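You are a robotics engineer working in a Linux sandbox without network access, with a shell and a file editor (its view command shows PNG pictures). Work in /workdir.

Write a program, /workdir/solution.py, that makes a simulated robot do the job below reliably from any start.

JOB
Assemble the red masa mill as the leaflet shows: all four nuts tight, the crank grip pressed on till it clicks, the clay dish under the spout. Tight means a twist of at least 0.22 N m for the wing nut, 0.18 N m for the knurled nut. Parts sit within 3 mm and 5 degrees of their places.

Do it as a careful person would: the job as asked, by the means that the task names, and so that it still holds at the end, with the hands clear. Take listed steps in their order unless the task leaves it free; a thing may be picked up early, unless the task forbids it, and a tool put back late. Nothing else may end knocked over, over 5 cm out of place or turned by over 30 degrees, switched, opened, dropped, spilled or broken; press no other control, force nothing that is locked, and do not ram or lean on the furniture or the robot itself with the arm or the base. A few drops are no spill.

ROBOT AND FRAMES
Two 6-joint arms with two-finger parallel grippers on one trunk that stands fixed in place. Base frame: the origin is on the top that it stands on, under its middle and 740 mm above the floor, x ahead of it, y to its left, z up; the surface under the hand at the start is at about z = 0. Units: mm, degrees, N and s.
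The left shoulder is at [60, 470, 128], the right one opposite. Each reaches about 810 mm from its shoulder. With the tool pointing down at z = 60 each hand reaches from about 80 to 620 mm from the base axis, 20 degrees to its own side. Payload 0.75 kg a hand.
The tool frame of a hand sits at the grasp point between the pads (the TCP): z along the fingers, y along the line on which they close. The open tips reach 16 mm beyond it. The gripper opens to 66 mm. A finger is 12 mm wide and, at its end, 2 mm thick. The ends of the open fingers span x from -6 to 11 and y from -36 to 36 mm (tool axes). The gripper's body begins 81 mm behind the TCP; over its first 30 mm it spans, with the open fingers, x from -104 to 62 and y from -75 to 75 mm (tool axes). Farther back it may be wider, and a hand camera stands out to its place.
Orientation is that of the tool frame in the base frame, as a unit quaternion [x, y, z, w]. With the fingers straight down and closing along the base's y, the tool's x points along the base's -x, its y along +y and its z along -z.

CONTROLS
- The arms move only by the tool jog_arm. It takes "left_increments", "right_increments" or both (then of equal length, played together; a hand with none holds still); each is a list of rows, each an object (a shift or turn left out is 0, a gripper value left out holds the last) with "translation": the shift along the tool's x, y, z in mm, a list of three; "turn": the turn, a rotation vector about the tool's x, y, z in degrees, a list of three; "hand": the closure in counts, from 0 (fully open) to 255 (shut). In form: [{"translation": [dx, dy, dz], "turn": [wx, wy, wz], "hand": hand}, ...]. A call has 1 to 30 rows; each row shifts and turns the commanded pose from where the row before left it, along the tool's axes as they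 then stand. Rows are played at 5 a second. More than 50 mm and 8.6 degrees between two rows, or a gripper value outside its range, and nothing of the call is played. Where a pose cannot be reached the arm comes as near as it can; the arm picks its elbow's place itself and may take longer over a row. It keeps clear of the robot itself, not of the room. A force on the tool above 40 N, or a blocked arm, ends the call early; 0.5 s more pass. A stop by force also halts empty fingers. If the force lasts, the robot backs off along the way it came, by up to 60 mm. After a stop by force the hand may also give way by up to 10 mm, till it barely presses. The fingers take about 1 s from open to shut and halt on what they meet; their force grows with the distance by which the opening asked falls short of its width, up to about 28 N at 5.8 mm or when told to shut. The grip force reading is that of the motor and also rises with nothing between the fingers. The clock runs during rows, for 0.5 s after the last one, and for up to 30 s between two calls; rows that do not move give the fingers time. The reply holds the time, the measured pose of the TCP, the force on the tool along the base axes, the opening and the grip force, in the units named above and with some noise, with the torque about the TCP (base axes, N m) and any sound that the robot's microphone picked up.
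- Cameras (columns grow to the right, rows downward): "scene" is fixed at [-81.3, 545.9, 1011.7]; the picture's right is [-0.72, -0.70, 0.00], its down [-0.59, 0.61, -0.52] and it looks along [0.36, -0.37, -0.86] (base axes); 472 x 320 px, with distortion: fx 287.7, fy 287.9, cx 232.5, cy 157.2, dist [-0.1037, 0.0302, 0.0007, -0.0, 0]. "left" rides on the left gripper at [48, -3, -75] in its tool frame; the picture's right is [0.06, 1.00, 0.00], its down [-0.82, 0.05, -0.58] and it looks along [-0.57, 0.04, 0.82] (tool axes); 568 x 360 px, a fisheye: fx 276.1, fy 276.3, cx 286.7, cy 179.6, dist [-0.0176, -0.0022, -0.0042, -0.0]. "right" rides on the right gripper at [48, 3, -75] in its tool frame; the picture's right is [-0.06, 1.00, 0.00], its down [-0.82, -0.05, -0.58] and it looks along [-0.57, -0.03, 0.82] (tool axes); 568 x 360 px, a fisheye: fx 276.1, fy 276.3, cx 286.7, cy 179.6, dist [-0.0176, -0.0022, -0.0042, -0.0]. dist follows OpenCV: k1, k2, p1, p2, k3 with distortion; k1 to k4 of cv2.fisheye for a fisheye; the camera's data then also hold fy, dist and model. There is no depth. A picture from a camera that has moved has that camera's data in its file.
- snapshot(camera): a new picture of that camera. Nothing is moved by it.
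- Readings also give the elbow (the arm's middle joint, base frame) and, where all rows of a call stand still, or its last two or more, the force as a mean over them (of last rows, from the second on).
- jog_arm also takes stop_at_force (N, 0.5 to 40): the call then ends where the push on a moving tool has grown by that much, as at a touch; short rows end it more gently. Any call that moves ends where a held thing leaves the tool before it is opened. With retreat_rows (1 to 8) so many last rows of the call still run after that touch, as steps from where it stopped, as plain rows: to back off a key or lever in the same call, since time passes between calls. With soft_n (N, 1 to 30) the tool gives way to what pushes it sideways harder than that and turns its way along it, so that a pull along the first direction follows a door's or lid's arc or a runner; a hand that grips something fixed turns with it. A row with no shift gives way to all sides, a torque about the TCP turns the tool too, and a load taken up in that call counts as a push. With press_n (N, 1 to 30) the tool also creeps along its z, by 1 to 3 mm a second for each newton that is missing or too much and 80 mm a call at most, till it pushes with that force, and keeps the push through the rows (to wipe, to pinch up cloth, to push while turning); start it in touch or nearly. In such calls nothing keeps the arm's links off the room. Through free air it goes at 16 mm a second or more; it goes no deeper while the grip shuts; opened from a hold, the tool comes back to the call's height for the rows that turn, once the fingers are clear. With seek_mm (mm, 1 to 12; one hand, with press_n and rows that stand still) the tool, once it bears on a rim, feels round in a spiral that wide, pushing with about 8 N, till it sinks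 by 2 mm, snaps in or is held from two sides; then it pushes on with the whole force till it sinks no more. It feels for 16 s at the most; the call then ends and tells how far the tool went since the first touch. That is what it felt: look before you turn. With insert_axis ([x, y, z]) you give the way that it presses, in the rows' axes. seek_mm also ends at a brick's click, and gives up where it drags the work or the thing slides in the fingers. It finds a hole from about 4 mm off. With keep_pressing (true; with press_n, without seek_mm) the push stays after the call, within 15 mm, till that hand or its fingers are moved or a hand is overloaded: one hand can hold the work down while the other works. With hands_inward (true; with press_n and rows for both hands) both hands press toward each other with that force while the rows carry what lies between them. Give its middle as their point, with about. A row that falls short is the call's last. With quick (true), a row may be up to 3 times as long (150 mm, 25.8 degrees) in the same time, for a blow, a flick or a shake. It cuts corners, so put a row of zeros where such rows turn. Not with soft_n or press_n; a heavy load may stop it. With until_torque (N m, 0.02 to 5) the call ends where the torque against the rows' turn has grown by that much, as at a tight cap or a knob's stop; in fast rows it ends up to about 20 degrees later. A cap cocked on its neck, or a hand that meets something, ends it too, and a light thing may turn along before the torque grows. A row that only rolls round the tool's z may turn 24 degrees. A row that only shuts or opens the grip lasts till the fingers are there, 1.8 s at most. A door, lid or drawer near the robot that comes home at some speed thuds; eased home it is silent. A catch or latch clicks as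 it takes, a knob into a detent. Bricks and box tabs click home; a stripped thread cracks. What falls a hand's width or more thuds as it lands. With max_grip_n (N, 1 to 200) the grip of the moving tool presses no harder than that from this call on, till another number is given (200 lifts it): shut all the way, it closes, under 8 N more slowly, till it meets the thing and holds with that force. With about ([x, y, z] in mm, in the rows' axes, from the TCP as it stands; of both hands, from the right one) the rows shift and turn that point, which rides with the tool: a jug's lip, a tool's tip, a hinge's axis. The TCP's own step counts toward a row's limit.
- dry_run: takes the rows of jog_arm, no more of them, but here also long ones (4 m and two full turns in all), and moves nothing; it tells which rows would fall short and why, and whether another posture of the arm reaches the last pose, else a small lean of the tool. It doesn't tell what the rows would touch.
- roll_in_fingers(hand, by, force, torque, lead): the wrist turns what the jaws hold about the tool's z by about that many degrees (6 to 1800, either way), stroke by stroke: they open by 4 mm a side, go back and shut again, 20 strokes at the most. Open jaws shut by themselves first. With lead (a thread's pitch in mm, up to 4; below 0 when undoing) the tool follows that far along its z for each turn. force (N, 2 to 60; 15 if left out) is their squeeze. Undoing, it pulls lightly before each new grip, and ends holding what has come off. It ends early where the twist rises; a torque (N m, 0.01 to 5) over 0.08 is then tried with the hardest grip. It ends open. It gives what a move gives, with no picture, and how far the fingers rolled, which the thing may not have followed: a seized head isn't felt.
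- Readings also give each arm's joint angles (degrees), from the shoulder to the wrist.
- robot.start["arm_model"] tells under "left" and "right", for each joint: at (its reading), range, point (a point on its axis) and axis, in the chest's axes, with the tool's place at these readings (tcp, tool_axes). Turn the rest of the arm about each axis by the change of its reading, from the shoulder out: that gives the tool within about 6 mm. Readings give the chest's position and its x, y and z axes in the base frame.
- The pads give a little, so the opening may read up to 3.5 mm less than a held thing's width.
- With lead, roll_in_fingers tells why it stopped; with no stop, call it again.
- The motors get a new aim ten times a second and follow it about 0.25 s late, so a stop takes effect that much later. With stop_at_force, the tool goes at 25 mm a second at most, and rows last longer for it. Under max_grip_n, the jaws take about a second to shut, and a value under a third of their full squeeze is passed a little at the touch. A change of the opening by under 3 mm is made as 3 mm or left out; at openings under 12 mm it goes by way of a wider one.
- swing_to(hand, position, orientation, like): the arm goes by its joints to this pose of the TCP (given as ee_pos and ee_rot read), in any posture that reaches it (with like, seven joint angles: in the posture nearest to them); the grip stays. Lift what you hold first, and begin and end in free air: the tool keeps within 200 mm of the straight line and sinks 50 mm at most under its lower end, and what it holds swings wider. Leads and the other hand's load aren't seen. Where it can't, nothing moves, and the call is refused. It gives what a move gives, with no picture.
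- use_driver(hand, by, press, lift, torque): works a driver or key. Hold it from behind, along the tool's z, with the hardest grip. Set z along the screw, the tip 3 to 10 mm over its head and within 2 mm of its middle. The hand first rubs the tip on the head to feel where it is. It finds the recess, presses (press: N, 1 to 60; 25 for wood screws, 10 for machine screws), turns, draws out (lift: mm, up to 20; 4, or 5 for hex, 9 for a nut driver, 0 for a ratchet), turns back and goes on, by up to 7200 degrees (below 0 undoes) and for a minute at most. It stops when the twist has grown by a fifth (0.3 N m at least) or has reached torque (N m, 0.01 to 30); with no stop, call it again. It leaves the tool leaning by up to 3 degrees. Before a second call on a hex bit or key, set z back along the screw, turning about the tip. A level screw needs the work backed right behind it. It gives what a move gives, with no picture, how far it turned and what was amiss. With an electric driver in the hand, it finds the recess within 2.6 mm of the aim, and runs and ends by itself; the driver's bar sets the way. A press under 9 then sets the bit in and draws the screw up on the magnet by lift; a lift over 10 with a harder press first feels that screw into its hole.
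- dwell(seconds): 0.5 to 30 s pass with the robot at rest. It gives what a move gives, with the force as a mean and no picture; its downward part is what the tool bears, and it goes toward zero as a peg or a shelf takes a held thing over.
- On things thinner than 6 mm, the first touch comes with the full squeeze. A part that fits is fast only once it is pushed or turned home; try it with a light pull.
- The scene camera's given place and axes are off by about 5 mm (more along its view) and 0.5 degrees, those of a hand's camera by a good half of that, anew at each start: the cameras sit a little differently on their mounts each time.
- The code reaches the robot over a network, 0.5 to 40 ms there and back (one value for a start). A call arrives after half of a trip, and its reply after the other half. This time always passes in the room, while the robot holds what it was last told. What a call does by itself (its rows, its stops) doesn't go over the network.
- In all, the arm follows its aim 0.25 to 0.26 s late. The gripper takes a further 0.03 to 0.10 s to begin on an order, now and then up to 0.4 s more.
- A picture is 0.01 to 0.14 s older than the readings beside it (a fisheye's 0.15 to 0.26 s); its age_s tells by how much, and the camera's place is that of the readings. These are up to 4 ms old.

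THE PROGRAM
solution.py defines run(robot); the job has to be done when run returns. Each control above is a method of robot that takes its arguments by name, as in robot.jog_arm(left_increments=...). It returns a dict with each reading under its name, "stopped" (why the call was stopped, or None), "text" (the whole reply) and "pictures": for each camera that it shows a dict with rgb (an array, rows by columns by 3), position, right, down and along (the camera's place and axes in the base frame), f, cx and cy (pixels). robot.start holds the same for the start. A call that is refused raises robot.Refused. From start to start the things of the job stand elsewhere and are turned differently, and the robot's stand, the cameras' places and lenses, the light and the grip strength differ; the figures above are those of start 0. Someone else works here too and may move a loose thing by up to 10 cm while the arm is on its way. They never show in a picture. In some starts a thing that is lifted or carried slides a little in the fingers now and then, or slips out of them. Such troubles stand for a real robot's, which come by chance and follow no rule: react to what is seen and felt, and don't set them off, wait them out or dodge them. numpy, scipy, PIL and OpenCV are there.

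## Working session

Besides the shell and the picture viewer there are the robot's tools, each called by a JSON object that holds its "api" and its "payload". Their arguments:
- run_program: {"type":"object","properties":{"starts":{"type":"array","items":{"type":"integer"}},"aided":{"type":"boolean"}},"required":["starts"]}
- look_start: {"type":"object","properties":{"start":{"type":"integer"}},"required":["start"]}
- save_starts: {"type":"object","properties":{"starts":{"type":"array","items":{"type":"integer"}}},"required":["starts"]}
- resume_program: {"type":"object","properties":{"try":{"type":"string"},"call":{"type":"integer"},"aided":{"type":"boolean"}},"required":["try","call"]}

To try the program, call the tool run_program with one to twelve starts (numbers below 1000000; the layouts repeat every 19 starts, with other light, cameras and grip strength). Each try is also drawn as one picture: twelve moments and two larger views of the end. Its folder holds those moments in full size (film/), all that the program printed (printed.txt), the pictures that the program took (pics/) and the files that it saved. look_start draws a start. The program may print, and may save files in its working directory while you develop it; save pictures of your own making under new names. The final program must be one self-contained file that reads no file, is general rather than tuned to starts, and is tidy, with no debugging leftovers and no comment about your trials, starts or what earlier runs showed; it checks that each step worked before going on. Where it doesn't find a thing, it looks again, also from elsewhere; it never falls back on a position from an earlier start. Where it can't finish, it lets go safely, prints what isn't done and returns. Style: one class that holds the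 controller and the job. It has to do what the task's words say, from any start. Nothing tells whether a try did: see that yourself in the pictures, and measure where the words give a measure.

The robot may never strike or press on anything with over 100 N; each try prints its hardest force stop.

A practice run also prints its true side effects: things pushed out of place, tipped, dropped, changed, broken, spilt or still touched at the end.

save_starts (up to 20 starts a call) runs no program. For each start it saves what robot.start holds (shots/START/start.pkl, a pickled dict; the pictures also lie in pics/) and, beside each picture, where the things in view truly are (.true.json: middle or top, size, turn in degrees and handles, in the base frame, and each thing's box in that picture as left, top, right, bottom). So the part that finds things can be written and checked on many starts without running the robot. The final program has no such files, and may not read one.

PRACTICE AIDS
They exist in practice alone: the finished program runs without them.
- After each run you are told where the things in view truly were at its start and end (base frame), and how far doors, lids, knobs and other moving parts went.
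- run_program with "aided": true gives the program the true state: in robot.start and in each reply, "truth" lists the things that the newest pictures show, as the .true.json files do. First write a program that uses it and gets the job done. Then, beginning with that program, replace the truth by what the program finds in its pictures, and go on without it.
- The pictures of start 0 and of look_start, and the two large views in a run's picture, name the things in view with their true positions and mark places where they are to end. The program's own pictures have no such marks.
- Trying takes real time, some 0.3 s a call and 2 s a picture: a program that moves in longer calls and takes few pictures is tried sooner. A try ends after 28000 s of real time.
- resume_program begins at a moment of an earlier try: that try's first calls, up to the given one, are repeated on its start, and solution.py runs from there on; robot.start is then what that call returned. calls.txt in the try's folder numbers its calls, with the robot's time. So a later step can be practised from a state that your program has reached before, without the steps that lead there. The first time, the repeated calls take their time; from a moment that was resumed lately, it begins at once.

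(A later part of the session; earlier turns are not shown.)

```bash
cd /workdir; cat src/d_arm.py src/e_parts.py src/f_plan.py
```

```text
# ----------------------------------------------------------------------------------------------
# One arm: its joints, its errors, its hand and the room that it takes.
# ----------------------------------------------------------------------------------------------

JOINTS = [0, 1, 3, 4, 5, 6]
SAG = np.array([0, 2.8, 1.3, 3.0, 1.8, 0])                     # degrees by which a joint sags for each metre of lever
PLAY = np.array([0.12, 0.32, 0.42, 0.08, 0.2, 0.13])           # degrees by which friction holds an unloaded joint back
STIFFNESS = np.array([43, 265, 227, 10.4, 37, 10.4]) * DEG     # N m for each degree that a joint lags
OPEN = 66.0
PINCH = pose((4.3, 0, 12))                                     # where the fingertips hold, in the tool frame


def angle_about(axis, a, b):
    return np.degrees(np.arctan2(axis @ np.cross(a, b), a @ b - (a @ axis) * (b @ axis)))


def finger_edges(width):
    """The edges of the two fingers that stand out in the hand's own picture."""
    shape = Shape()
    for side in (1, -1):
        inner, outer = (np.array(corners) * (1, side, 1) + (0, side * width / 2, 0) for corners in (
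            [(8.3, 0, 16), (-0.7, -0.1, 16), (-23.2, 6.25, -45.8)], [(9.4, 2.5, 14.9), (17.5, 20.3, -25.8)]))
        shape.path(*inner).path(*outer)
    return shape


def finger_covers(width):
    """For each finger, a polygon that hides what the finger hides from the hand's own camera."""
    corners = np.array([(9.2, 0, 16), (-0.7, 0, 16), (-27, 7.3, -56), (10, 5, -80), (25, 90, -85), (31, 90, -42),
                        (22, 27, -34), (17.5, 20.3, -25.8), (9.2, 2, 16), (9.2, 0, 16)])
    polygon = np.vstack([np.linspace(a, b, 6) for a, b in zip(corners, corners[1:])])
    return [polygon * (1, side, 1) + (0, side * width / 2, 0) for side in (1, -1)]


def loft(*sections):
    """Corners of rectangles (z, least x, most x, least y, most y)."""
    return np.array([(x, y, z) for z, *span in sections for x in span[:2] for y in span[2:]], float)


FINGER = loft((16, -0.7, 9.3, 0, 2), (-26, -16, 21, 4.2, 19), (-50, -25, 28, 6.5, 27), (-76, -20, 20, 9, 27))
PALM = [loft((-76, -18, 20, -75, 75), (-104, -22, 22, -75, 75)),
        loft((-104, -28, 26, -34, 34), (-235, -32, 32, -34, 34)),
        loft((-76, 36, 60, -12, 12), (-104, 20, 62, -14, 14)),
        loft((-96, -105, -103, -23, 23), (-120, -113, -25, -23, 23), (-145, -70, -25, -23, 23))]


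@functools.lru_cache(maxsize=None)
def hand_shape(width):
    shape = Shape()
    for corners in [FINGER * (1, side, 1) + (0, side * width / 2, 0) for side in (1, -1)] + PALM:
        shape.solid(corners)
    return shape


@functools.lru_cache(maxsize=None)
def hand_cloud(width, step):
    points = hand_shape(width).cloud(step)
    return np.vstack([points[points[:, 2] > -78], hand_shape(width).cloud(2 * step)])


class Arm:
    """Kinematics from the robot's arm model, with the joint and camera errors found so far."""

    def __init__(self, side, start):
        model, chest = start['arm_model'][side], np.round(start['chest position'])
        self.side = side
        self.zero = np.array(model['at'])[JOINTS]
        self.limits = np.array(model['range'])[JOINTS]
        self.limits[[0, 2], 1] = 76, 150    # beyond these the robot refuses, to keep the arm off its own body
        self.points = np.array(model['point'])[JOINTS] + chest
        self.axes = unit(np.array(model['axis'])[JOINTS])
        along = self.axes[5] * np.sign(self.axes[5] @ model['tool_axes'][2])
        across = unit(np.cross(along, model['tool_axes'][0]))
        self.rest = pose(model['tcp'] + chest, np.transpose([np.cross(across, along), across, along]))
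        self.shoulder = self.points[1]
        self.offsets, self.bias = np.zeros(6), np.eye(4)
        self.read(start)
        self.aim, self.sag, self.load = self.joints, np.zeros(6), None
        self.given_mount = inverse(self.rest) @ camera_pose(start['pictures'][side])
        self.mount = self.given_mount

    def read(self, reply):
        side = self.side
        self.reading = pose(reply[side + '_ee_pos'], Rotation.from_quat(reply[side + '_ee_rot']).as_matrix())
        self.joints = self.matched(np.array(reply[side + '_joint angles'])[JOINTS], 0.06, self.reading, 0.06)
        self.width = reply[side + '_width']

    def matched(self, joints, joint_error, reading, turn_error):
        """The joints that agree best with both their own rough readings and that of the tool."""
        tool = self.forward(joints)
        moves = adjoint(inverse(tool)) @ self.twists(joints)
        weight = np.linalg.inv(spread(0.1, 0.1, 0.1, turn_error, turn_error, turn_error))
        return joints + np.linalg.solve(moves.T @ weight @ moves + np.eye(6) / joint_error ** 2,
                                        moves.T @ weight @ to_twist(inverse(tool) @ reading))

    def chain(self, joints):
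        frames = [np.eye(4)]
        for point, axis, angle in zip(self.points, self.axes, (joints - self.zero) * DEG):
            turn = rotation(axis * angle)
            frames.append(frames[-1] @ pose(point - turn @ point, turn))
        return frames

    def forward(self, joints):
        return self.chain(joints)[-1] @ self.rest

    def twists(self, joints):
        """Columns: the twist of the tool in the base frame for a degree of each joint."""
        columns = []
        for frame, point, axis in zip(self.chain(joints), self.points, self.axes):
            axis = frame[:3, :3] @ axis
            columns.append(np.r_[np.cross(carry(frame, point), axis), axis] * DEG)
        return np.transpose(columns)

    def solve(self, target):
        """The joints for a tool pose, with the elbow up; None where the wrist is out of reach."""
        axes, upper, fore = self.axes, self.points[2] - self.shoulder, self.points[4] - self.points[2]
        wrist = carry(target @ inverse(self.rest), self.points[4]) - self.shoulder
        bend = (wrist @ wrist - upper @ upper - fore @ fore) / (2 * np.linalg.norm(upper) * np.linalg.norm(fore))
        if abs(bend) >= 1:
            return None
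        turns = np.zeros(6)
        turns[2] = np.degrees(np.arccos(bend)) - angle_about(axes[2], upper, fore)
        turns[0] = angle_about(axes[0], upper + fore, wrist)
        waist, elbow = rotation(axes[0] * turns[0] * DEG), rotation(axes[2] * turns[2] * DEG)
        turns[1] = angle_about(axes[1], upper + elbow @ fore, waist.T @ wrist)
        hand = (waist @ rotation(axes[1] * turns[1] * DEG) @ elbow).T @ target[:3, :3]
        pitch = np.degrees(np.arccos(np.clip(unit(fore) @ hand[:, 2], -1, 1)))
        turns[4] = pitch - angle_about(axes[4], fore, self.rest[:3, 2])
        pitched = rotation(axes[4] * turns[4] * DEG) @ self.rest[:3, :3]
        turns[3] = angle_about(axes[3], pitched[:, 2], hand[:, 2])
        turns[5] = angle_about(axes[5], self.rest[:3, 0], self.rest[:3, :3] @ pitched.T
                               @ rotation(-axes[3] * turns[3] * DEG) @ hand[:, 0])
        return wrap(self.zero + turns)

    def tool(self, joints=None):
        """Where the tool truly is at these joint readings."""
        return self.forward((self.joints if joints is None else joints) + self.offsets) @ self.bias

    def joints_for(self, tool, margin=2.0):
        """The joint readings at which the tool is truly at this pose; None unless well within reach."""
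        joints = self.solve(tool @ inverse(self.bias))
        if joints is None:
            return None
        joints = joints - self.offsets
        inside = (joints > self.limits[:, 0] + margin) & (joints < self.limits[:, 1] - margin)
        return joints if inside.all() and joints[2] > 18 + margin and joints[4] > 10 + margin else None

    def levers(self, joints, points):
        """Rows: how far a degree of each joint moves a point."""
        twists = self.twists(joints).T
        return twists[:, :3] + np.cross(twists[:, 3:], points)

    def lags(self, joints):
        """By how many degrees each joint sags, and by how many friction holds it back."""
        tool = self.forward(joints)
        wrist = carry(tool @ inverse(self.rest), self.points[4])
        levers = self.levers(joints, [wrist] * 3 + [tool[:3, 3]] * 3)[:, 2] / DEG / 1000
        return SAG * levers + self.sag, PLAY + (0, 1.6, 0, 0, 0, 0) * abs(levers)

    def lead_for(self, force, point):
        """By how much the aims have to lead the joints to push with a force at a point."""
        return self.levers(self.joints, point) @ force / DEG / 1000 / STIFFNESS

    def links(self, joints):
        """Points along the middle of the forearm and the upper arm."""
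        frames = self.chain(joints + self.offsets)
        elbow, wrist = carry(frames[2], self.points[2]), carry(frames[4], self.points[4])
        return np.vstack([np.linspace(wrist, elbow, 16), np.linspace(elbow, self.shoulder, 16)])

    def cloud(self):
        """Points on and around the whole arm as it stands."""
        ball = unit(list(itertools.product((-1, 0, 1), repeat=3)))
        links = np.vstack([self.links(self.joints), np.linspace(self.shoulder, self.shoulder * (1, 1, 0), 6)])
        hand = carry(self.tool(), hand_cloud(round(self.width), 10))
        return np.vstack([(hand[:, None] + 14 * ball[::2]).reshape(-1, 3), (links[:, None] + 50 * ball).reshape(-1, 3)])


# ----------------------------------------------------------------------------------------------
# The mill and its parts. Each has its origin in the middle of its underside, with z up.
# ----------------------------------------------------------------------------------------------

STUDS = [86.3 * direction(angle) for angle in (0, 120, 240)]
ROUND = range(0, 360, 15)
SQUARE = (0, 90, 180, 270)

# Redness, blueness and lightness beside the table's, and how widely each may differ.
BRASS = (0.37, -0.5, -0.35), (0.15, 0.25, 0.6)
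WOOD = (0.31, -0.16, -0.04), (0.12, 0.15, 0.3)
GREY = (0.13, 0.07, 0), (0.07, 0.09, 0.4)
BLACK = (0.1, 0.14, -0.95), (0.08, 0.1, 0.35)
BROWN = (0.57, -0.2, -0.25), (0.2, 0.17, 0.4)
RED = (0.9, 0, -0.65), (0.3, 0.15, 0.4)
TELLING = ('dish', 'gasket', 'bridge', 'bronze bush', 'nylon bush', 'block', 'upper plate', 'hopper', 'grinding plate', 'wiper',
           'crank', 'crank grip', 'knurled nut', 'worm', 'wing nut')


def mill_shape():
    shape = Shape().turned([(11, 45), (11, 59), (59.8, 59), (59.8, 87.8), (70, 87.8), (70, 90.8), (75, 90.8), (74, 87.8),
                            (74, 48), (40, 48), (40, 6.3)], rings=(1, 3, 6, 8), flanks=(7,))
    for stud in STUDS:
        shape.turned([(0, 114), (2.8, 114), (2.8, 87.1)], stud[:2], rings=(1,))
        shape.turned([(0, 87.1), (13.2, 87.1), (13.2, 73), (0, 73)], stud[:2], rings=(1,))
    for side in (1, -1):
        shape.turned([(0, 196.7), (4, 196.7), (4, 178.7), (7.3, 178.7), (7.3, 21), (13, 21), (13, 6.3)], (0, side * 108.3),
                     rings=(1, 3), flanks=(1, 3))
        shape.box((-11.9, side * 121.7, 0), (11.9, side * 142.1, 4.2))
    return shape.box((-51.4, -121.7, 0), (51.4, 121.7, 6.3)).box((-103, -30, 48), (-66, 30, 72), edges='')


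def block_shape():
    return Shape().box((-69, -34.8, 0), (30, 34.8, 27)).box((-53.6, -24.4, 27), (-43.4, 24.4, 36.5))


def bush_shape(flange, body, length):
    profile = [(6.2, 0), (body, 0), (body, length), (flange, length), (flange, length + 10), (7.5, length + 10),
               (6.2, length + 8.7), (6.2, 0)]
    return Shape().turned(profile, rings=(1, 3, 4, 6), flanks=(1, 3))


def spindle_shape():
    shape = Shape().turned([(0, 182), (2.9, 182), (2.9, 166.4)], rings=(1,))
    shape.turned([(0, 153.2), (6, 153.2), (6, 90)], rings=(1,)).turned([(0, 0), (6, 0), (6, 20)], rings=(1,))
    shape.box((-7, -7, 20), (7, 7, 87.5), edges='z').square(14, 87.5)
    return shape.box((-4.1, -4.1, 153.2), (4.1, 4.1, 166.4), edges='z').square(8.2, 166.4)


def wiper_shape():
    shape = Shape().turned([(0, 9), (16.2, 9), (16.2, 18), (0, 18)]).square(14.4, 18)
    for angle in SQUARE:
        shape.box((16.5, -1.7, 0), (56, 1.7, 18), upright(0, 0, 0, angle))
    return shape


def plate_shape():
    return Shape().turned([(0, 0), (50, 0), (50, 10), (14.8, 10), (14.8, 24), (0, 24)], rings=(1, 2, 4)).square(14.4, 24)


def worm_shape():
    shape = Shape().turned([(0, 0), (12.4, 0), (12.4, 34), (0, 34)], rings=(2,), flanks=()).square(14.2, 34)
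    return shape.turned([(12.4, 1), (16.5, 2), (16.5, 28), (12.4, 30)], rings=(), flanks=())


def upper_shape():
    shape = Shape().turned([(20.7, 0), (73.5, 0), (73.5, 10), (26.5, 10), (26.5, 30), (20.7, 30), (20.7, 0)],
                           rings=(1, 2, 4, 5), flanks=(3,))
    for stud in STUDS:
        shape.turned([(3.6, 0), (11.6, 0), (11.6, 10), (3.6, 10), (3.6, 0)], stud[:2], rings=(2, 3), flanks=())
    return shape


def wing_nut_shape():
    shape = Shape().turned([(3.1, 0), (6.8, 0), (6.8, 10.3), (3.1, 10.3), (3.1, 0)], rings=(1, 2, 3), flanks=(1,))
    wing = np.array([(6.8, 0, 2.8), (11.8, 0, 5.8), (16.3, 0, 11.3), (16.3, 0, 16.6), (14.5, 0, 18.4), (8.9, 0, 18.4),
                     (6.8, 0, 10.3)])
    for end in (1, -1):
        faces = [wing * (end, 1, 1) + (0, side, 0) for side in (1.8, -1.8)]
        shape.path(*faces[0]).path(*faces[1]).path(faces[0][3], faces[1][3]).solid(np.vstack(faces))
    return shape


def bridge_shape():
    shape = Shape().turned([(10.3, 0), (18.5, 0), (18.5, 14), (11.3, 14), (10.3, 13), (10.3, 0)], rings=(1, 2, 4), flanks=(1,))
    for end in (1, -1):
        shape.turned([(4.3, 0), (11.9, 0), (11.9, 14), (5.3, 14), (4.3, 13), (4.3, 0)], (end * 108, 0), (1, 2, 4), (1,))
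        shape.box((end * 15, -9, 1), (end * 100, 9, 12.5), edges='x')
    return shape


def crank_shape():
    shape = Shape().turned([(0, 0), (14, 0), (14, 14), (0, 14)]).square(8.6, 14).box((12, -6.6, 0), (100, 6.6, 8.2), edges='x')
    return shape.turned([(0, 0), (12.4, 0), (12.4, 8.9), (3.6, 8.9), (3.6, 29.5), (0, 29.5)], (110.5, 0), rings=(1, 2, 4))


def ring_shape(inner, outer, height):
    return Shape().turned([(inner, 0), (outer, 0), (outer, height), (inner, height), (inner, 0)], rings=(1, 2, 3), flanks=())


def hopper_shape():
    return Shape().turned([(27, 0), (30, 0), (30, 20), (63, 70), (60.5, 70), (27, 20), (27, 0)], rings=(1, 3, 4, 5), flanks=(1, 2))


def knurled_nut_shape():
    return Shape().turned([(0, 0), (13.7, 0), (13.7, 13), (8, 14.5), (0, 15)], rings=(1, 2), flanks=(1,))


def grip_shape():
    return Shape().turned([(0, 0), (11.6, 0), (11.7, 23), (13.9, 33.3), (9, 42), (0, 42)], rings=(1, 3, 4), flanks=(1, 2, 3))


def dish_shape():
    return Shape().turned([(0, 0), (34, 0), (46, 10), (55, 39), (52, 39), (43, 12), (32, 4), (0, 4)], rings=(2, 3, 4), flanks=(2,))


def holds(point, leans, azimuths=(0,), spins=ROUND, slant=0, cost=0):
    """Tool poses whose fingertips reach down to a point, each with a cost that grows along the list of leans."""
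    grips = []
    for (rank, lean), azimuth, spin in itertools.product(enumerate(leans), azimuths, spins):
        pinch = pose(point + UP * (4 * np.cos(lean * DEG) + 5 * abs(np.sin(lean * DEG))), tool_axes(azimuth, lean))
        tipped = pose(point, rotation((slant * DEG, 0, 0))) @ pose(np.negative(point))
        grips.append((cost + rank / 2, upright(0, 0, 0, spin) @ tipped @ pinch @ inverse(PINCH)))
    return grips


@dataclasses.dataclass(eq=False)
class Thing:
    """A part: its looks, how it is held and fitted, and its place in the base frame or in a hand."""

    name: str
    shape: Shape
    colour: tuple
    period: float = 0           # the turn after which it looks the same; 0 if it is round
    width: float = 0            # between the fingers
    grips: list = ()
    onto: str = 'mill'          # what it is fitted to
    seat: np.ndarray = None     # its place on that
    turns: tuple = ROUND        # the turns at which it fits its seat
    gates: tuple = ()           # heights over the seat at which it enters a narrow fit
    drop: float = 0             # how far above the seat the fingers may have to let go
    rest: float = 0             # its height as it lies ready
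    stand: tuple = None         # what it lies ready on, and where on that
    place: np.ndarray = None
    holder: Arm = None
    turn: float = 0
    seated: bool = False

    def __post_init__(self):
        self.fine, self.coarse = self.shape.cloud(3), self.shape.cloud(8)
        self.size = np.linalg.norm(self.coarse, axis=1).max()

    def where(self):
        return self.place if self.holder is None else self.holder.tool() @ self.place


def make_things():
    any_lean, steep = (0, 10, -10, 20, -20, 30, 40, 45), (-45, -40, 45, 50, -50, 40, 35, 55, 30, 20)
    return [
        Thing('mill', mill_shape(), RED, 360),
        Thing('block', block_shape(), WOOD, 360),
        Thing('bronze bush', bush_shape(15.7, 10.6, 12), BRASS, 0, 31, holds((0, 0, 15), any_lean),
              'mill', upright(0, 0, 48.5), gates=(12,)),
        Thing('spindle', spindle_shape(), GREY, 90, 13, holds((0, 0, 72), (55, 50, 60, 65), spins=SQUARE),
              'mill', upright(0, 0, 49, 45), (0, 90, 180, 270, 10, 100, 190, 280, -10, 80, 170, 260), (21.5,),
              stand=('block', upright(0, 0, 7))),
        Thing('wiper', wiper_shape(), GREY, 90, 31, holds((0, 0, 9), steep, (45,), SQUARE),
              'spindle', upright(0, 0, 13.5), SQUARE, (131, 65.5), 50),
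        Thing('grinding plate', plate_shape(), GREY, 90, 29, holds((0, 0, 13), steep),
              'spindle', upright(0, 0, 31.5), SQUARE, (122, 56.5), 40),
        Thing('worm', worm_shape(), GREY, 90, 32, holds((0, 0, 17), steep),
              'spindle', upright(0, 0, 55.5), SQUARE, (98, 32.5), 20),
        Thing('gasket', ring_shape(59.8, 69.5, 4), BROWN, 0, 9, holds((0, 64.6, -1), any_lean, (0, 180)),
              'mill', upright(0, 0, 87.8), drop=10, rest=14),
        Thing('upper plate', upper_shape(), GREY, 120, 53, holds((0, 0, 14), steep),
              'mill', upright(0, 0, 91.8), (0, 120, 240), (47, 22.2)),
        *(Thing('wing nut', wing_nut_shape(), BRASS, 180, 32, holds((0, 0, 7), any_lean, spins=(90, 270)),
                'mill', pose(stud + UP * 101.8), gates=(12.2,)) for stud in STUDS),
        Thing('hopper', hopper_shape(), GREY, 0, 2, holds((0, 52.8, 56.7), (0, 10, -10), (0, 180), slant=-33.5),
              'upper plate', upright(0, 0, 10), gates=(20,)),
        Thing('bridge', bridge_shape(), RED, 180, 36, holds((0, 0, 4), any_lean, spins=(0, 180))
              + holds((0, 0, 4), any_lean, spins=(-30, 30, 150, 210), cost=2),
              'mill', upright(0, 0, 178.7, 90), (0, 180), (18,)),
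        Thing('nylon bush', bush_shape(14.7, 9.6, 14), BLACK, 0, 29, holds((0, 0, 17), any_lean),
              'spindle', upright(0, 0, 129.7), gates=(36.7, 23.3, 14)),
        Thing('crank', crank_shape(), GREY, 360, 13,
              [grip for x in (26, 50, 80) for grip in holds((x, 0, 2.5), any_lean, (0, 180), (0,), cost=x / 13 - 2)],
              'spindle', upright(0, 0, 153.7), SQUARE, (28.3, 12.7)),
        Thing('washer', ring_shape(3.4, 11.9, 3), GREY, 0, 23, holds((0, 0, -2), any_lean),
              'spindle', upright(0, 0, 167.7), gates=(14.3,), drop=8, stand=('block', upright(-48.5, 0, 37))),
        Thing('knurled nut', knurled_nut_shape(), BLACK, 0, 27, holds((0, 0, 4), any_lean),
              'spindle', upright(0, 0, 170.7), gates=(11.3,)),
        Thing('crank grip', grip_shape(), BROWN, 0, 24, holds((0, 0, 16), any_lean),
              'crank', upright(110.5, 0, 8.9), gates=(20.6,)),
        Thing('dish', dish_shape(), BROWN, 0, 3, holds((0, 49.3, 25), (0, 10, 20, -10), (0, 180), slant=-17),
              'mill', upright(-110, 0, 0)),
    ]


# ----------------------------------------------------------------------------------------------
# Searching: several views put together into a plan of the table, in which the parts are sought.
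# ----------------------------------------------------------------------------------------------

class Plan:
    """Edges and colours of a patch of the table as seen from above, level by level."""

    CELL = 1.5

    def __init__(self, views, low, high):
        self.views, self.layers = views, {}
        self.knots = np.dstack(np.meshgrid(*(np.arange(a, b, 8 * self.CELL) for a, b in zip(low, high)), indexing='ij'))
        self.places = cv2.resize(self.knots, None, fx=8, fy=8)
        self.free, self.tints = np.ones(self.places.shape[:2], np.float32), []
        for view in views:
            red, green, blue = np.moveaxis(np.log(view.image + 10), 2, 0)
            around = cv2.medianBlur(view.image[..., 1].astype(np.uint8), 61)
            tint = np.dstack([red - green, blue - green, green - np.log(around + np.float32(10))])
            table = tint[(view.open > 0) & (red - green < -0.06) & (blue < green)]
            self.tints.append(tint - np.median(table, axis=0) if len(table) > 3000 else tint)

    def layer(self, height):
        """Five channels: the edges' strength by their doubled angle, redness, blueness and lightness."""
        if height not in self.layers:
            total, weights = np.zeros(self.places.shape[:2] + (5,), np.float32), np.full(self.places.shape[:2], 0.1, np.float32)
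            for view, tint in zip(self.views, self.tints):
                points = carry(inverse(view.eye()), np.insert(self.knots, 2, height, axis=2))
                near = (300 / np.linalg.norm(points, axis=2)) ** 4 * view.shows(points)
                if near.max() > 0.2:
                    box = tuple(slice(i.min(), i.max() + 1) for i in np.nonzero(near > 0.2))
                    pixels, near = (cv2.resize(a[box].astype(np.float32), None, fx=8, fy=8) for a in (view.project(points), near))
                    box = tuple(slice(8 * part.start, 8 * part.stop) for part in box)
                    weight = near * cv2.erode(view.at(view.open, pixels, cv2.INTER_NEAREST), None)
                    colours = view.at(tint, pixels)
                    dx, dy = (cv2.Scharr(colours, -1, *way) / 32 for way in ((0, 1), (1, 0)))
                    xx, yy, xy = (cv2.transform(a * b, np.ones((1, 3))) for a, b in ((dx, dx), (dy, dy), (dx, dy)))
                    edges = np.dstack([xx - yy, 2 * xy]) / (xx + yy + 0.05 ** 2)[..., None]
                    total[box] += np.dstack([edges, colours]) * weight[..., None]
                    weights[box] += weight
            self.layers[height] = cv2.split(cv2.GaussianBlur(total / weights[..., None], (0, 0), 0.6))
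        return self.layers[height]

    def strike(self, points):
        """Leaves out the cells under these points, which belong to something known."""
        cells = np.round((points[:, :2] - self.places[8, 8]) / self.CELL).astype(int) + 8
        taken = np.zeros_like(self.free)
        taken[tuple(cells[((cells >= 0) & (cells < taken.shape)).all(1)].T)] = 1
        self.free *= 1 - cv2.dilate(taken, np.ones((5, 5)))

    def add(self, score, image, point, factor):
        """Adds to each cell's score what the image holds at a point's distance from it."""
        i, j = np.round(point[:2] / self.CELL).astype(int)
        rows, columns = score.shape
        to = score[max(-i, 0):rows - max(i, 0), max(-j, 0):columns - max(j, 0)]
        cv2.scaleAdd(image[max(i, 0):rows - max(-i, 0), max(j, 0):columns - max(-j, 0)], factor, to, to)

    def candidates(self, thing, count):
        """The places where the plan looks most like the thing, each with its score."""
        eye, draw = UP * 1e4, np.random.default_rng(0)
        edges, tangents = thing.shape.outline(eye, self.CELL)
        level = draw.permutation(np.nonzero((abs(tangents[:, 2]) < 0.3) & ~thing.shape.hides(edges, eye))[0])[:60]
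        face = draw.permutation(thing.fine[~thing.shape.hides(thing.fine, eye, 0.1)])[:30]
        *heights, middle = 5 * np.round((np.r_[edges[level, 2], face[:, 2].mean()] + thing.rest) / 5)
        layers = {height: [channel * self.free for channel in self.layer(height)[:2]] for height in set(heights)}
        unlike = sum(((tint - mean) / width) ** 2 for tint, mean, width in zip(self.layer(middle)[2:], *thing.colour))
        likeness = np.exp(-unlike / 2) * self.free
        best, yaws = np.full((2, *likeness.shape), -1.0)
        for yaw in np.arange(0, thing.period or 1, 3 * self.CELL / thing.size / DEG):
            turn, score = upright(0, 0, 0, yaw), np.zeros_like(likeness)
            for point in carry(turn, face):
                self.add(score, likeness, point, 1 / len(face))
            for point, (x, y, _), height in zip(carry(turn, edges[level]), carry(turn, tangents[level]), heights):
                self.add(score, layers[height][0], point, (y * y - x * x) / len(level))
                self.add(score, layers[height][1], point, -2 * x * y / len(level))
            yaws[score > best] = yaw
            best = np.maximum(best, score)
        found = []
        for _ in range(count):
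            cell = np.unravel_index(best.argmax(), best.shape)
            found.append((best[cell], upright(*self.places[cell], thing.rest, yaws[cell])))
            best[np.linalg.norm(self.places - self.places[cell], axis=2) < 20] = -1
        return found
```

```bash
cd /workdir; sed -n 1,330p src/g_job.py
```

```text
# ----------------------------------------------------------------------------------------------
# The controller and the job.
# ----------------------------------------------------------------------------------------------

ROOMY = 16.0      # mm kept clear around a hand that travels
TALLEST = 200.0   # nothing on the table is higher; the hands stay above it till they have seen the table
FAR = 40.0        # gaps wider than this count alike
LEAFLET = (560, 110, 0), (760, 640, 260)     # the corner of the table that the leaflet stands in
ON_TABLE = spread(3, 3, 1.5, 0.4, 0.4, 4)   # the doubt about a part that was just found


class Trouble(Exception):
    """A step did not go as it should."""


def span(a, b):
    """Roughly how far a hand's parts move between two poses."""
    return max(np.linalg.norm(a[:3, 3] - b[:3, 3]), 4.5 * np.linalg.norm(rotation_vector(inverse(a) @ b)) / DEG)


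class MillAssembler:
    def __init__(self, robot):
        self.robot, self.reply = robot, robot.start
        self.left, self.right = self.arms = [Arm(side, robot.start) for side in ('left', 'right')]
        self.things = make_things()
        self.named = {thing.name: thing for thing in self.things}
        self.mill = self.named['mill']
        self.belief = Belief([(arm, name) for arm in self.arms for name in ('offsets', 'mount', 'bias')]
                             + [(thing, 'place') for thing in self.things])
        self.floor = TALLEST
        self.fixtures = Shape().turned([(45, 0), (45, 700)], (-10, 0)).box(*LEAFLET).cloud(12)

    def other(self, arm):
        return self.right if arm is self.left else self.left

    # Moving ------------------------------------------------------------------------------------

    def order(self, control, **arguments):
        self.reply = getattr(self.robot, control)(**arguments)
        for arm in self.arms:
            arm.read(self.reply)
        return self.reply

    def take_over(self, arm):
        """Sets the arm's command to where the arm stands, so that later rows start from a known pose."""
        aim = arm.joints + arm.lags(arm.joints)[0]
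        tool = arm.forward(aim)
        self.order('swing_to', hand=arm.side, position=tool[:3, 3].tolist(),
                   orientation=Rotation.from_matrix(tool[:3, :3]).as_quat().tolist(), like=np.insert(aim, 2, 0).tolist())
        arm.aim = aim

    @staticmethod
    def rows(arm, aims):
        """The rows that lead the command through these joint aims."""
        rows, tools = [], [arm.forward(aim) for aim in [arm.aim, *aims]]
        for a, b in zip(tools, tools[1:]):
            count = int(span(a, b) // 38) + 1
            for i in range(count):
                step = to_twist(inverse(between(a, b, i / count)) @ between(a, b, (i + 1) / count))
                rows.append({'translation': step[:3].tolist(), 'turn': (step[3:] / DEG).tolist()})
        return rows

    def play(self, arm, aims, width=None, rest=0, **options):
        rows = self.rows(arm, aims) + [{'translation': [0, 0, 0]} for _ in range(rest)]
        if width is not None:
            rows[0]['hand'] = int(round(255 * (1 - np.clip(width / OPEN, 0, 1))))
        arm.aim = aims[-1] if len(aims) else arm.aim
        for first in range(0, len(rows), 30):
            reply = self.order('jog_arm', **{arm.side + '_increments': rows[first:first + 30]}, **options)
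            if reply['stopped'] or 'out of reach' in reply['text']:
                self.take_over(arm)
                raise Trouble(f"the {arm.side} arm stopped: {reply['stopped'] or 'out of reach'}")

    def glide(self, arm, way, pace, rest=0, lead=None):
        """Follows joint waypoints at a pace in mm a row, leading each joint by its friction and sag.

        With a lead the tool is taken to be in touch, so that falling short teaches nothing about the sag."""
        way = np.array([arm.joints, *way])
        tools = [arm.forward(joints) for joints in way]
        lengths = np.array([span(a, b) + 1e-3 for a, b in zip(tools, tools[1:])])
        middles = np.cumsum(lengths) - lengths / 2
        limits = np.r_[np.broadcast_to(pace, len(lengths)), 5, 5]
        paces = np.sqrt((limits ** 2 + 16 * abs(middles[:, None] - np.r_[middles, 0, lengths.sum()])).min(1))
        clock = np.r_[0, np.cumsum(lengths / paces)]
        times = np.linspace(0, clock[-1], int(np.ceil(clock[-1])) + 1)
        samples = np.transpose([np.interp(times, clock, column) for column in way.T])
        extra = np.zeros(6) if lead is None else lead
        sag, play = arm.lags(arm.joints)
        side, aims = np.clip((arm.aim - arm.joints - sag) / play, -1, 1), []
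        for before, joints in zip(samples, samples[1:]):
            side, (sag, play) = np.clip(side + (joints - before) / 0.06, -1, 1), arm.lags(joints)
            aims.append(joints + sag + side * play + extra)
        self.play(arm, aims, rest=rest)
        if lead is None:
            arm.sag = arm.sag + 0.25 * np.clip(way[-1] - arm.joints, -1, 1) * (abs(side) == 1)

    @staticmethod
    def line(arm, start, end):
        """Joint waypoints along a straight line; None where some of it is out of reach."""
        count = int(span(start, end) // 8) + 1
        way = [arm.joints_for(between(start, end, (i + 1) / count), 0) for i in range(count)]
        return None if any(joints is None for joints in way) else way

    def slide(self, arm, tool, pace=10, **options):
        way = self.line(arm, arm.tool(), tool)
        if way is None:
            raise Trouble(f'the {arm.side} arm cannot reach along its way')
        self.glide(arm, way, pace, **options)

    def set_fingers(self, arm, width):
        self.play(arm, [], width, rest=1)

    # Keeping clear -----------------------------------------------------------------------------

    def obstacles(self, arm, without=()):
        clouds = [carry(thing.where(), thing.fine) for thing in self.things
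                  if thing.place is not None and thing.holder is not arm and thing not in without]
        return cKDTree(np.vstack(clouds + [self.fixtures, self.other(arm).cloud()]), balanced_tree=False, compact_nodes=False)

    @staticmethod
    def gap(obstacles, points, limit=FAR):
        return min(obstacles.query(points, distance_upper_bound=limit)[0].min(), limit)

    def hand_gap(self, arm, obstacles, joints, width, step=4, limit=FAR):
        """The room around the hand and arm. Fingertips need less of it than the rest."""
        cloud = hand_cloud(round(width), step)
        points = carry(arm.tool(joints), cloud)
        gaps = np.minimum(obstacles.query(points, distance_upper_bound=limit)[0], points[:, 2] - self.floor)
        gaps += np.clip(cloud[:, 2] / 2, 0, 6) * (gaps > 1.8)
        return min(gaps.min(), limit, self.gap(obstacles, arm.links(joints)[:24], limit + 35) - 35)

    def load_gap(self, arm, obstacles, joints):
        if arm.load is None:
            return FAR
        points = carry(arm.tool(joints) @ arm.load.place, arm.load.coarse)
        return min(self.gap(obstacles, points), points[:, 2].min())

    def gaps(self, arm, obstacles, joints, width):
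        return np.array([self.hand_gap(arm, obstacles, joints, width, limit=ROOMY + 3), self.load_gap(arm, obstacles, joints)])

    def leg(self, arm, obstacles, joints, width, way):
        """Waypoints along a straight line, each with its room, until there is enough room or the line is blocked."""
        start, widest, steps = arm.tool(joints), self.gaps(arm, obstacles, joints, width), []
        for distance in range(6, 260, 6):
            joints = arm.joints_for(shifted(start, way * distance), 0)
            if joints is None:
                break
            gaps = self.gaps(arm, obstacles, joints, width)
            if (gaps < np.where(widest > 4, 2.2, 0)).any():
                break
            steps.append((joints, gaps.min()))
            widest[0] = max(widest[0], gaps[0] - 1)
            if gaps.min() >= ROOMY:
                break
        return steps

    def way_out(self, arm, obstacles, joints, width):
        """Waypoints from a tight place to where there is room to travel; None if there is no such way."""
        first, start = self.gaps(arm, obstacles, joints, width), arm.tool(joints)
        if first.min() >= ROOMY:
            return []
        back, home = -start[:3, 2], unit((arm.shoulder - start[:3, 3]) * (1, 1, 0))
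        corners = [[]] if first.min() > 6 else []
        for way in [UP] if first[1] < 6 else [UP, back] if arm.load else [back, UP]:
            steps = self.leg(arm, obstacles, joints, width, way)
            if steps and steps[-1][1] >= ROOMY:
                return [step[0] for step in steps]
            corners = [steps[:end] for end in range(len(steps), 0, -3) if steps[end - 1][1] > 6][:3] + corners
        for steps, way in itertools.product(corners, (UP + home, home, *(UP / 2 + direction(heading(home) + turn) for turn in (70, -70)))):
            steps = steps + self.leg(arm, obstacles, steps[-1][0] if steps else joints, width, unit(way))
            if steps and steps[-1][1] >= ROOMY:
                return [step[0] for step in steps]
        return None

    def crossing(self, arm, obstacles, start, end, width):
        """Waypoints and their room on the straight way between two postures; None if it is not clear."""
        count = int(max(span(arm.forward(start), arm.forward(end)), 6 * abs(end - start).max()) // 15) + 1
        way, gaps = np.linspace(start, end, count + 1)[1:], []
        for joints in way:
            gaps.append(min(self.hand_gap(arm, obstacles, joints, width, 8), self.load_gap(arm, obstacles, joints)))
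            if gaps[-1] < ROOMY - 3 or joints[4] < 8:
                return None
        return list(zip(way, gaps))

    def route(self, arm, obstacles, start, end, width):
        """A clear way between two roomy postures: straight, else over raised or drawn-in ones."""
        def detour(joints, up, inward):
            wrist = arm.links(joints)[0] - arm.shoulder
            moved = wrist + UP * up - inward * unit(wrist * (1, 1, 0))
            return arm.joints_for(shifted(arm.tool(joints), moved * min(1, 580 / np.linalg.norm(moved)) - wrist))

        middle = (start + end) / 2
        shifts = [(up, inward) for up in (0, 40, 80, 140, 210, 280) for inward in (0, 70, 150)][1:]
        options = [[]] + [[detour(joints, *shift)] for shift in shifts for joints in (middle, start, end)]
        options += [[detour(start, *a), detour(end, *b)] for a in shifts[2::2] for b in shifts[2::2]]
        options = [[start, *vias, end] for vias in options if all(via is not None for via in vias)]
        crossing = functools.lru_cache(None)(lambda a, b: self.crossing(arm, obstacles, np.array(a), np.array(b), width))
        for stops in sorted(options, key=lambda stops: (abs(np.diff(stops, axis=0)) * (3, 3, 2, 1, 1, 1)).max(1).sum()):
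            legs = list(zip(map(tuple, stops), map(tuple, stops[1:])))
            if all(crossing(*leg) for leg in legs):
                return [point for leg in legs for point in crossing(*leg)]
        return None

    def leave(self, arm):
        """Takes a hand out of a tight place."""
        out = self.way_out(arm, self.obstacles(arm), arm.joints, arm.width)
        if out is None:
            raise Trouble(f'the {arm.side} hand finds no way out')
        if out:
            self.glide(arm, out, 12)

    def travel(self, arm, tool, width=None, rest=1):
        """Takes the tool to a pose anywhere, clear of everything that is known."""
        if width is not None and abs(width - arm.width) > 3:
            self.leave(arm)
            self.set_fingers(arm, width)
        obstacles, goal = self.obstacles(arm), arm.joints_for(tool, 0)
        if goal is None or self.hand_gap(arm, obstacles, goal, arm.width) < 1.5:
            raise Trouble(f'the {arm.side} arm cannot reach its goal')
        out, back = (self.way_out(arm, obstacles, joints, arm.width) for joints in (arm.joints, goal))
        middle = None
        if out is not None and back is not None:
            middle = self.route(arm, obstacles, ([arm.joints] + out)[-1], ([goal] + back)[-1], arm.width)
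        if middle is None:
            raise Trouble(f'the {arm.side} arm finds no clear way')
        way = out + [joints for joints, _ in middle] + ([goal] + back)[-2::-1]
        self.glide(arm, way, [12] * len(out) + [np.clip(gap, 12, 34) for _, gap in middle] + [12] * len(back), rest)
        arm.bias = np.eye(4)
        self.belief.reset((arm, 'bias'), spread(0.6, 0.6, 0.6, 0.15, 0.15, 0.15))

    # Seeing ------------------------------------------------------------------------------------

    def snapshot(self, arm):
        """A picture with the arm, joints and opening that it was taken with."""
        picture = self.robot.snapshot(camera=arm.side)['pictures'][arm.side]
        arm.joints = arm.matched(arm.joints, 0.5, camera_pose(picture) @ inverse(arm.given_mount), 0.02)
        return picture, arm, arm.joints, arm.width

    @staticmethod
    def view(snapshot):
        picture, arm, joints, width = snapshot
        view = View(picture, arm, joints)
        for polygon in finger_covers(width):
            view.cover(carry(inverse(arm.mount), polygon))
        return view

    @staticmethod
    def arm_terms(arm, joints, frame, sign):
        """How the arm's errors move its tool, as a twist in this frame."""
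        return [((arm, 'offsets'), sign * adjoint(inverse(frame)) @ arm.twists(joints + arm.offsets)),
                ((arm, 'bias'), sign * adjoint(inverse(frame) @ arm.tool(joints)))]

    def dependence(self, view, thing):
        """How all the unknowns move a thing as this view shows it."""
        arm, place = view.arm, thing.where()
        terms = [((thing, 'place'), np.eye(6)), ((arm, 'mount'), -adjoint(inverse(place) @ view.eye()))]
        terms += self.arm_terms(arm, view.joints, place, -1)
        if thing.holder:
            terms += self.arm_terms(thing.holder, thing.holder.joints, place, 1)
        return self.belief.dependence(terms)

    def hiders(self, view, thing):
        """The shapes, in the camera's frame, that may stand before a thing."""
        eye, into, other = view.eye()[:3, 3], inverse(view.eye()), self.other(view.arm)
        way = thing.where()[:3, 3] - eye
        hiders = [(hand_shape(round(other.width)), into @ other.tool())]
        for near in self.things:
            if near is not thing and near.place is not None:
                off = near.where()[:3, 3] - eye
                if np.linalg.norm(off - way * np.clip(off @ way / (way @ way), 0, 1)) < near.size + thing.size:
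                    hiders.append((near.shape, into @ near.where()))
        return hiders

    def locate(self, view, thing, least=0.35):
        """Looks for a thing where it is believed to be, and improves all beliefs if it is seen there."""
        expected, dependence = inverse(view.eye()) @ thing.where(), self.dependence(view, thing)
        fit = view.fit(thing.shape, expected, self.belief.doubt(dependence), self.hiders(view, thing))
        if fit is None or fit.support < least or self.belief.surprise(dependence, *fit.evidence(expected)) > 5:
            return None
        self.belief.update(dependence, *fit.evidence(expected))
        return fit

    def look(self, arms, things):
        """Takes a picture with each hand and returns the things that were seen."""
        views = [self.view(self.snapshot(arm)) for arm in arms]
        return {thing for thing in things for view in views if self.locate(view, thing)}

    def believe(self, thing, place, doubt, holder=None):
        if thing.holder:
            thing.holder.load = None
        thing.place, thing.holder = place, holder
        if holder:
            holder.load = thing
        self.belief.reset((thing, 'place'), doubt)

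    @staticmethod
    def viewpoint(arm, target, distance, azimuth, lean, roll=0):
        """The tool pose whose camera has the target at this distance, ahead of the fingertips."""
        sight = unit((-0.3, 0, 0.95))
        axes = tool_axes(azimuth, lean) @ rotation(sight * roll * DEG)
        return pose(target - axes @ (arm.mount[:3, 3] + sight * distance), axes)

    def bearing(self, arm, point):
        return heading(point - arm.shoulder)

    def park(self, arm):
        home = pose(arm.shoulder * (1, 1, 0) + 260 * direction(-15 * np.sign(arm.shoulder[1])) + UP * 290,
                    tool_axes(-15 * np.sign(arm.shoulder[1]), 20))
        if span(arm.tool(), home) > 30:
            self.travel(arm, home, rest=0)

    # Searching ---------------------------------------------------------------------------------

    @staticmethod
    def nearest(views, point, count):
        """The views that show a point from closest by."""
        showing = [view for view in views if view.shows(carry(inverse(view.eye()), [point]))[0]]
        return sorted(showing, key=lambda view: np.linalg.norm(view.eye()[:3, 3] - point))[:count]

    def support(self, views, thing):
        """How well the nearest views bear out that a thing is about where it is believed to be."""
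        doubt = spread(1.5, 1.5, 0.3, 0.1, 0.1, 2)
        fits = [view.fit(thing.shape, inverse(view.eye()) @ thing.place, doubt, self.hiders(view, thing), 2)
                for view in self.nearest(views, thing.place[:3, 3] + UP * 15, 3)]
        return np.mean([fit.support for fit in fits if fit] or [0])

    def put(self, thing, place):
        """Takes a thing to stand here, with whatever still rides on it, and returns them all."""
```

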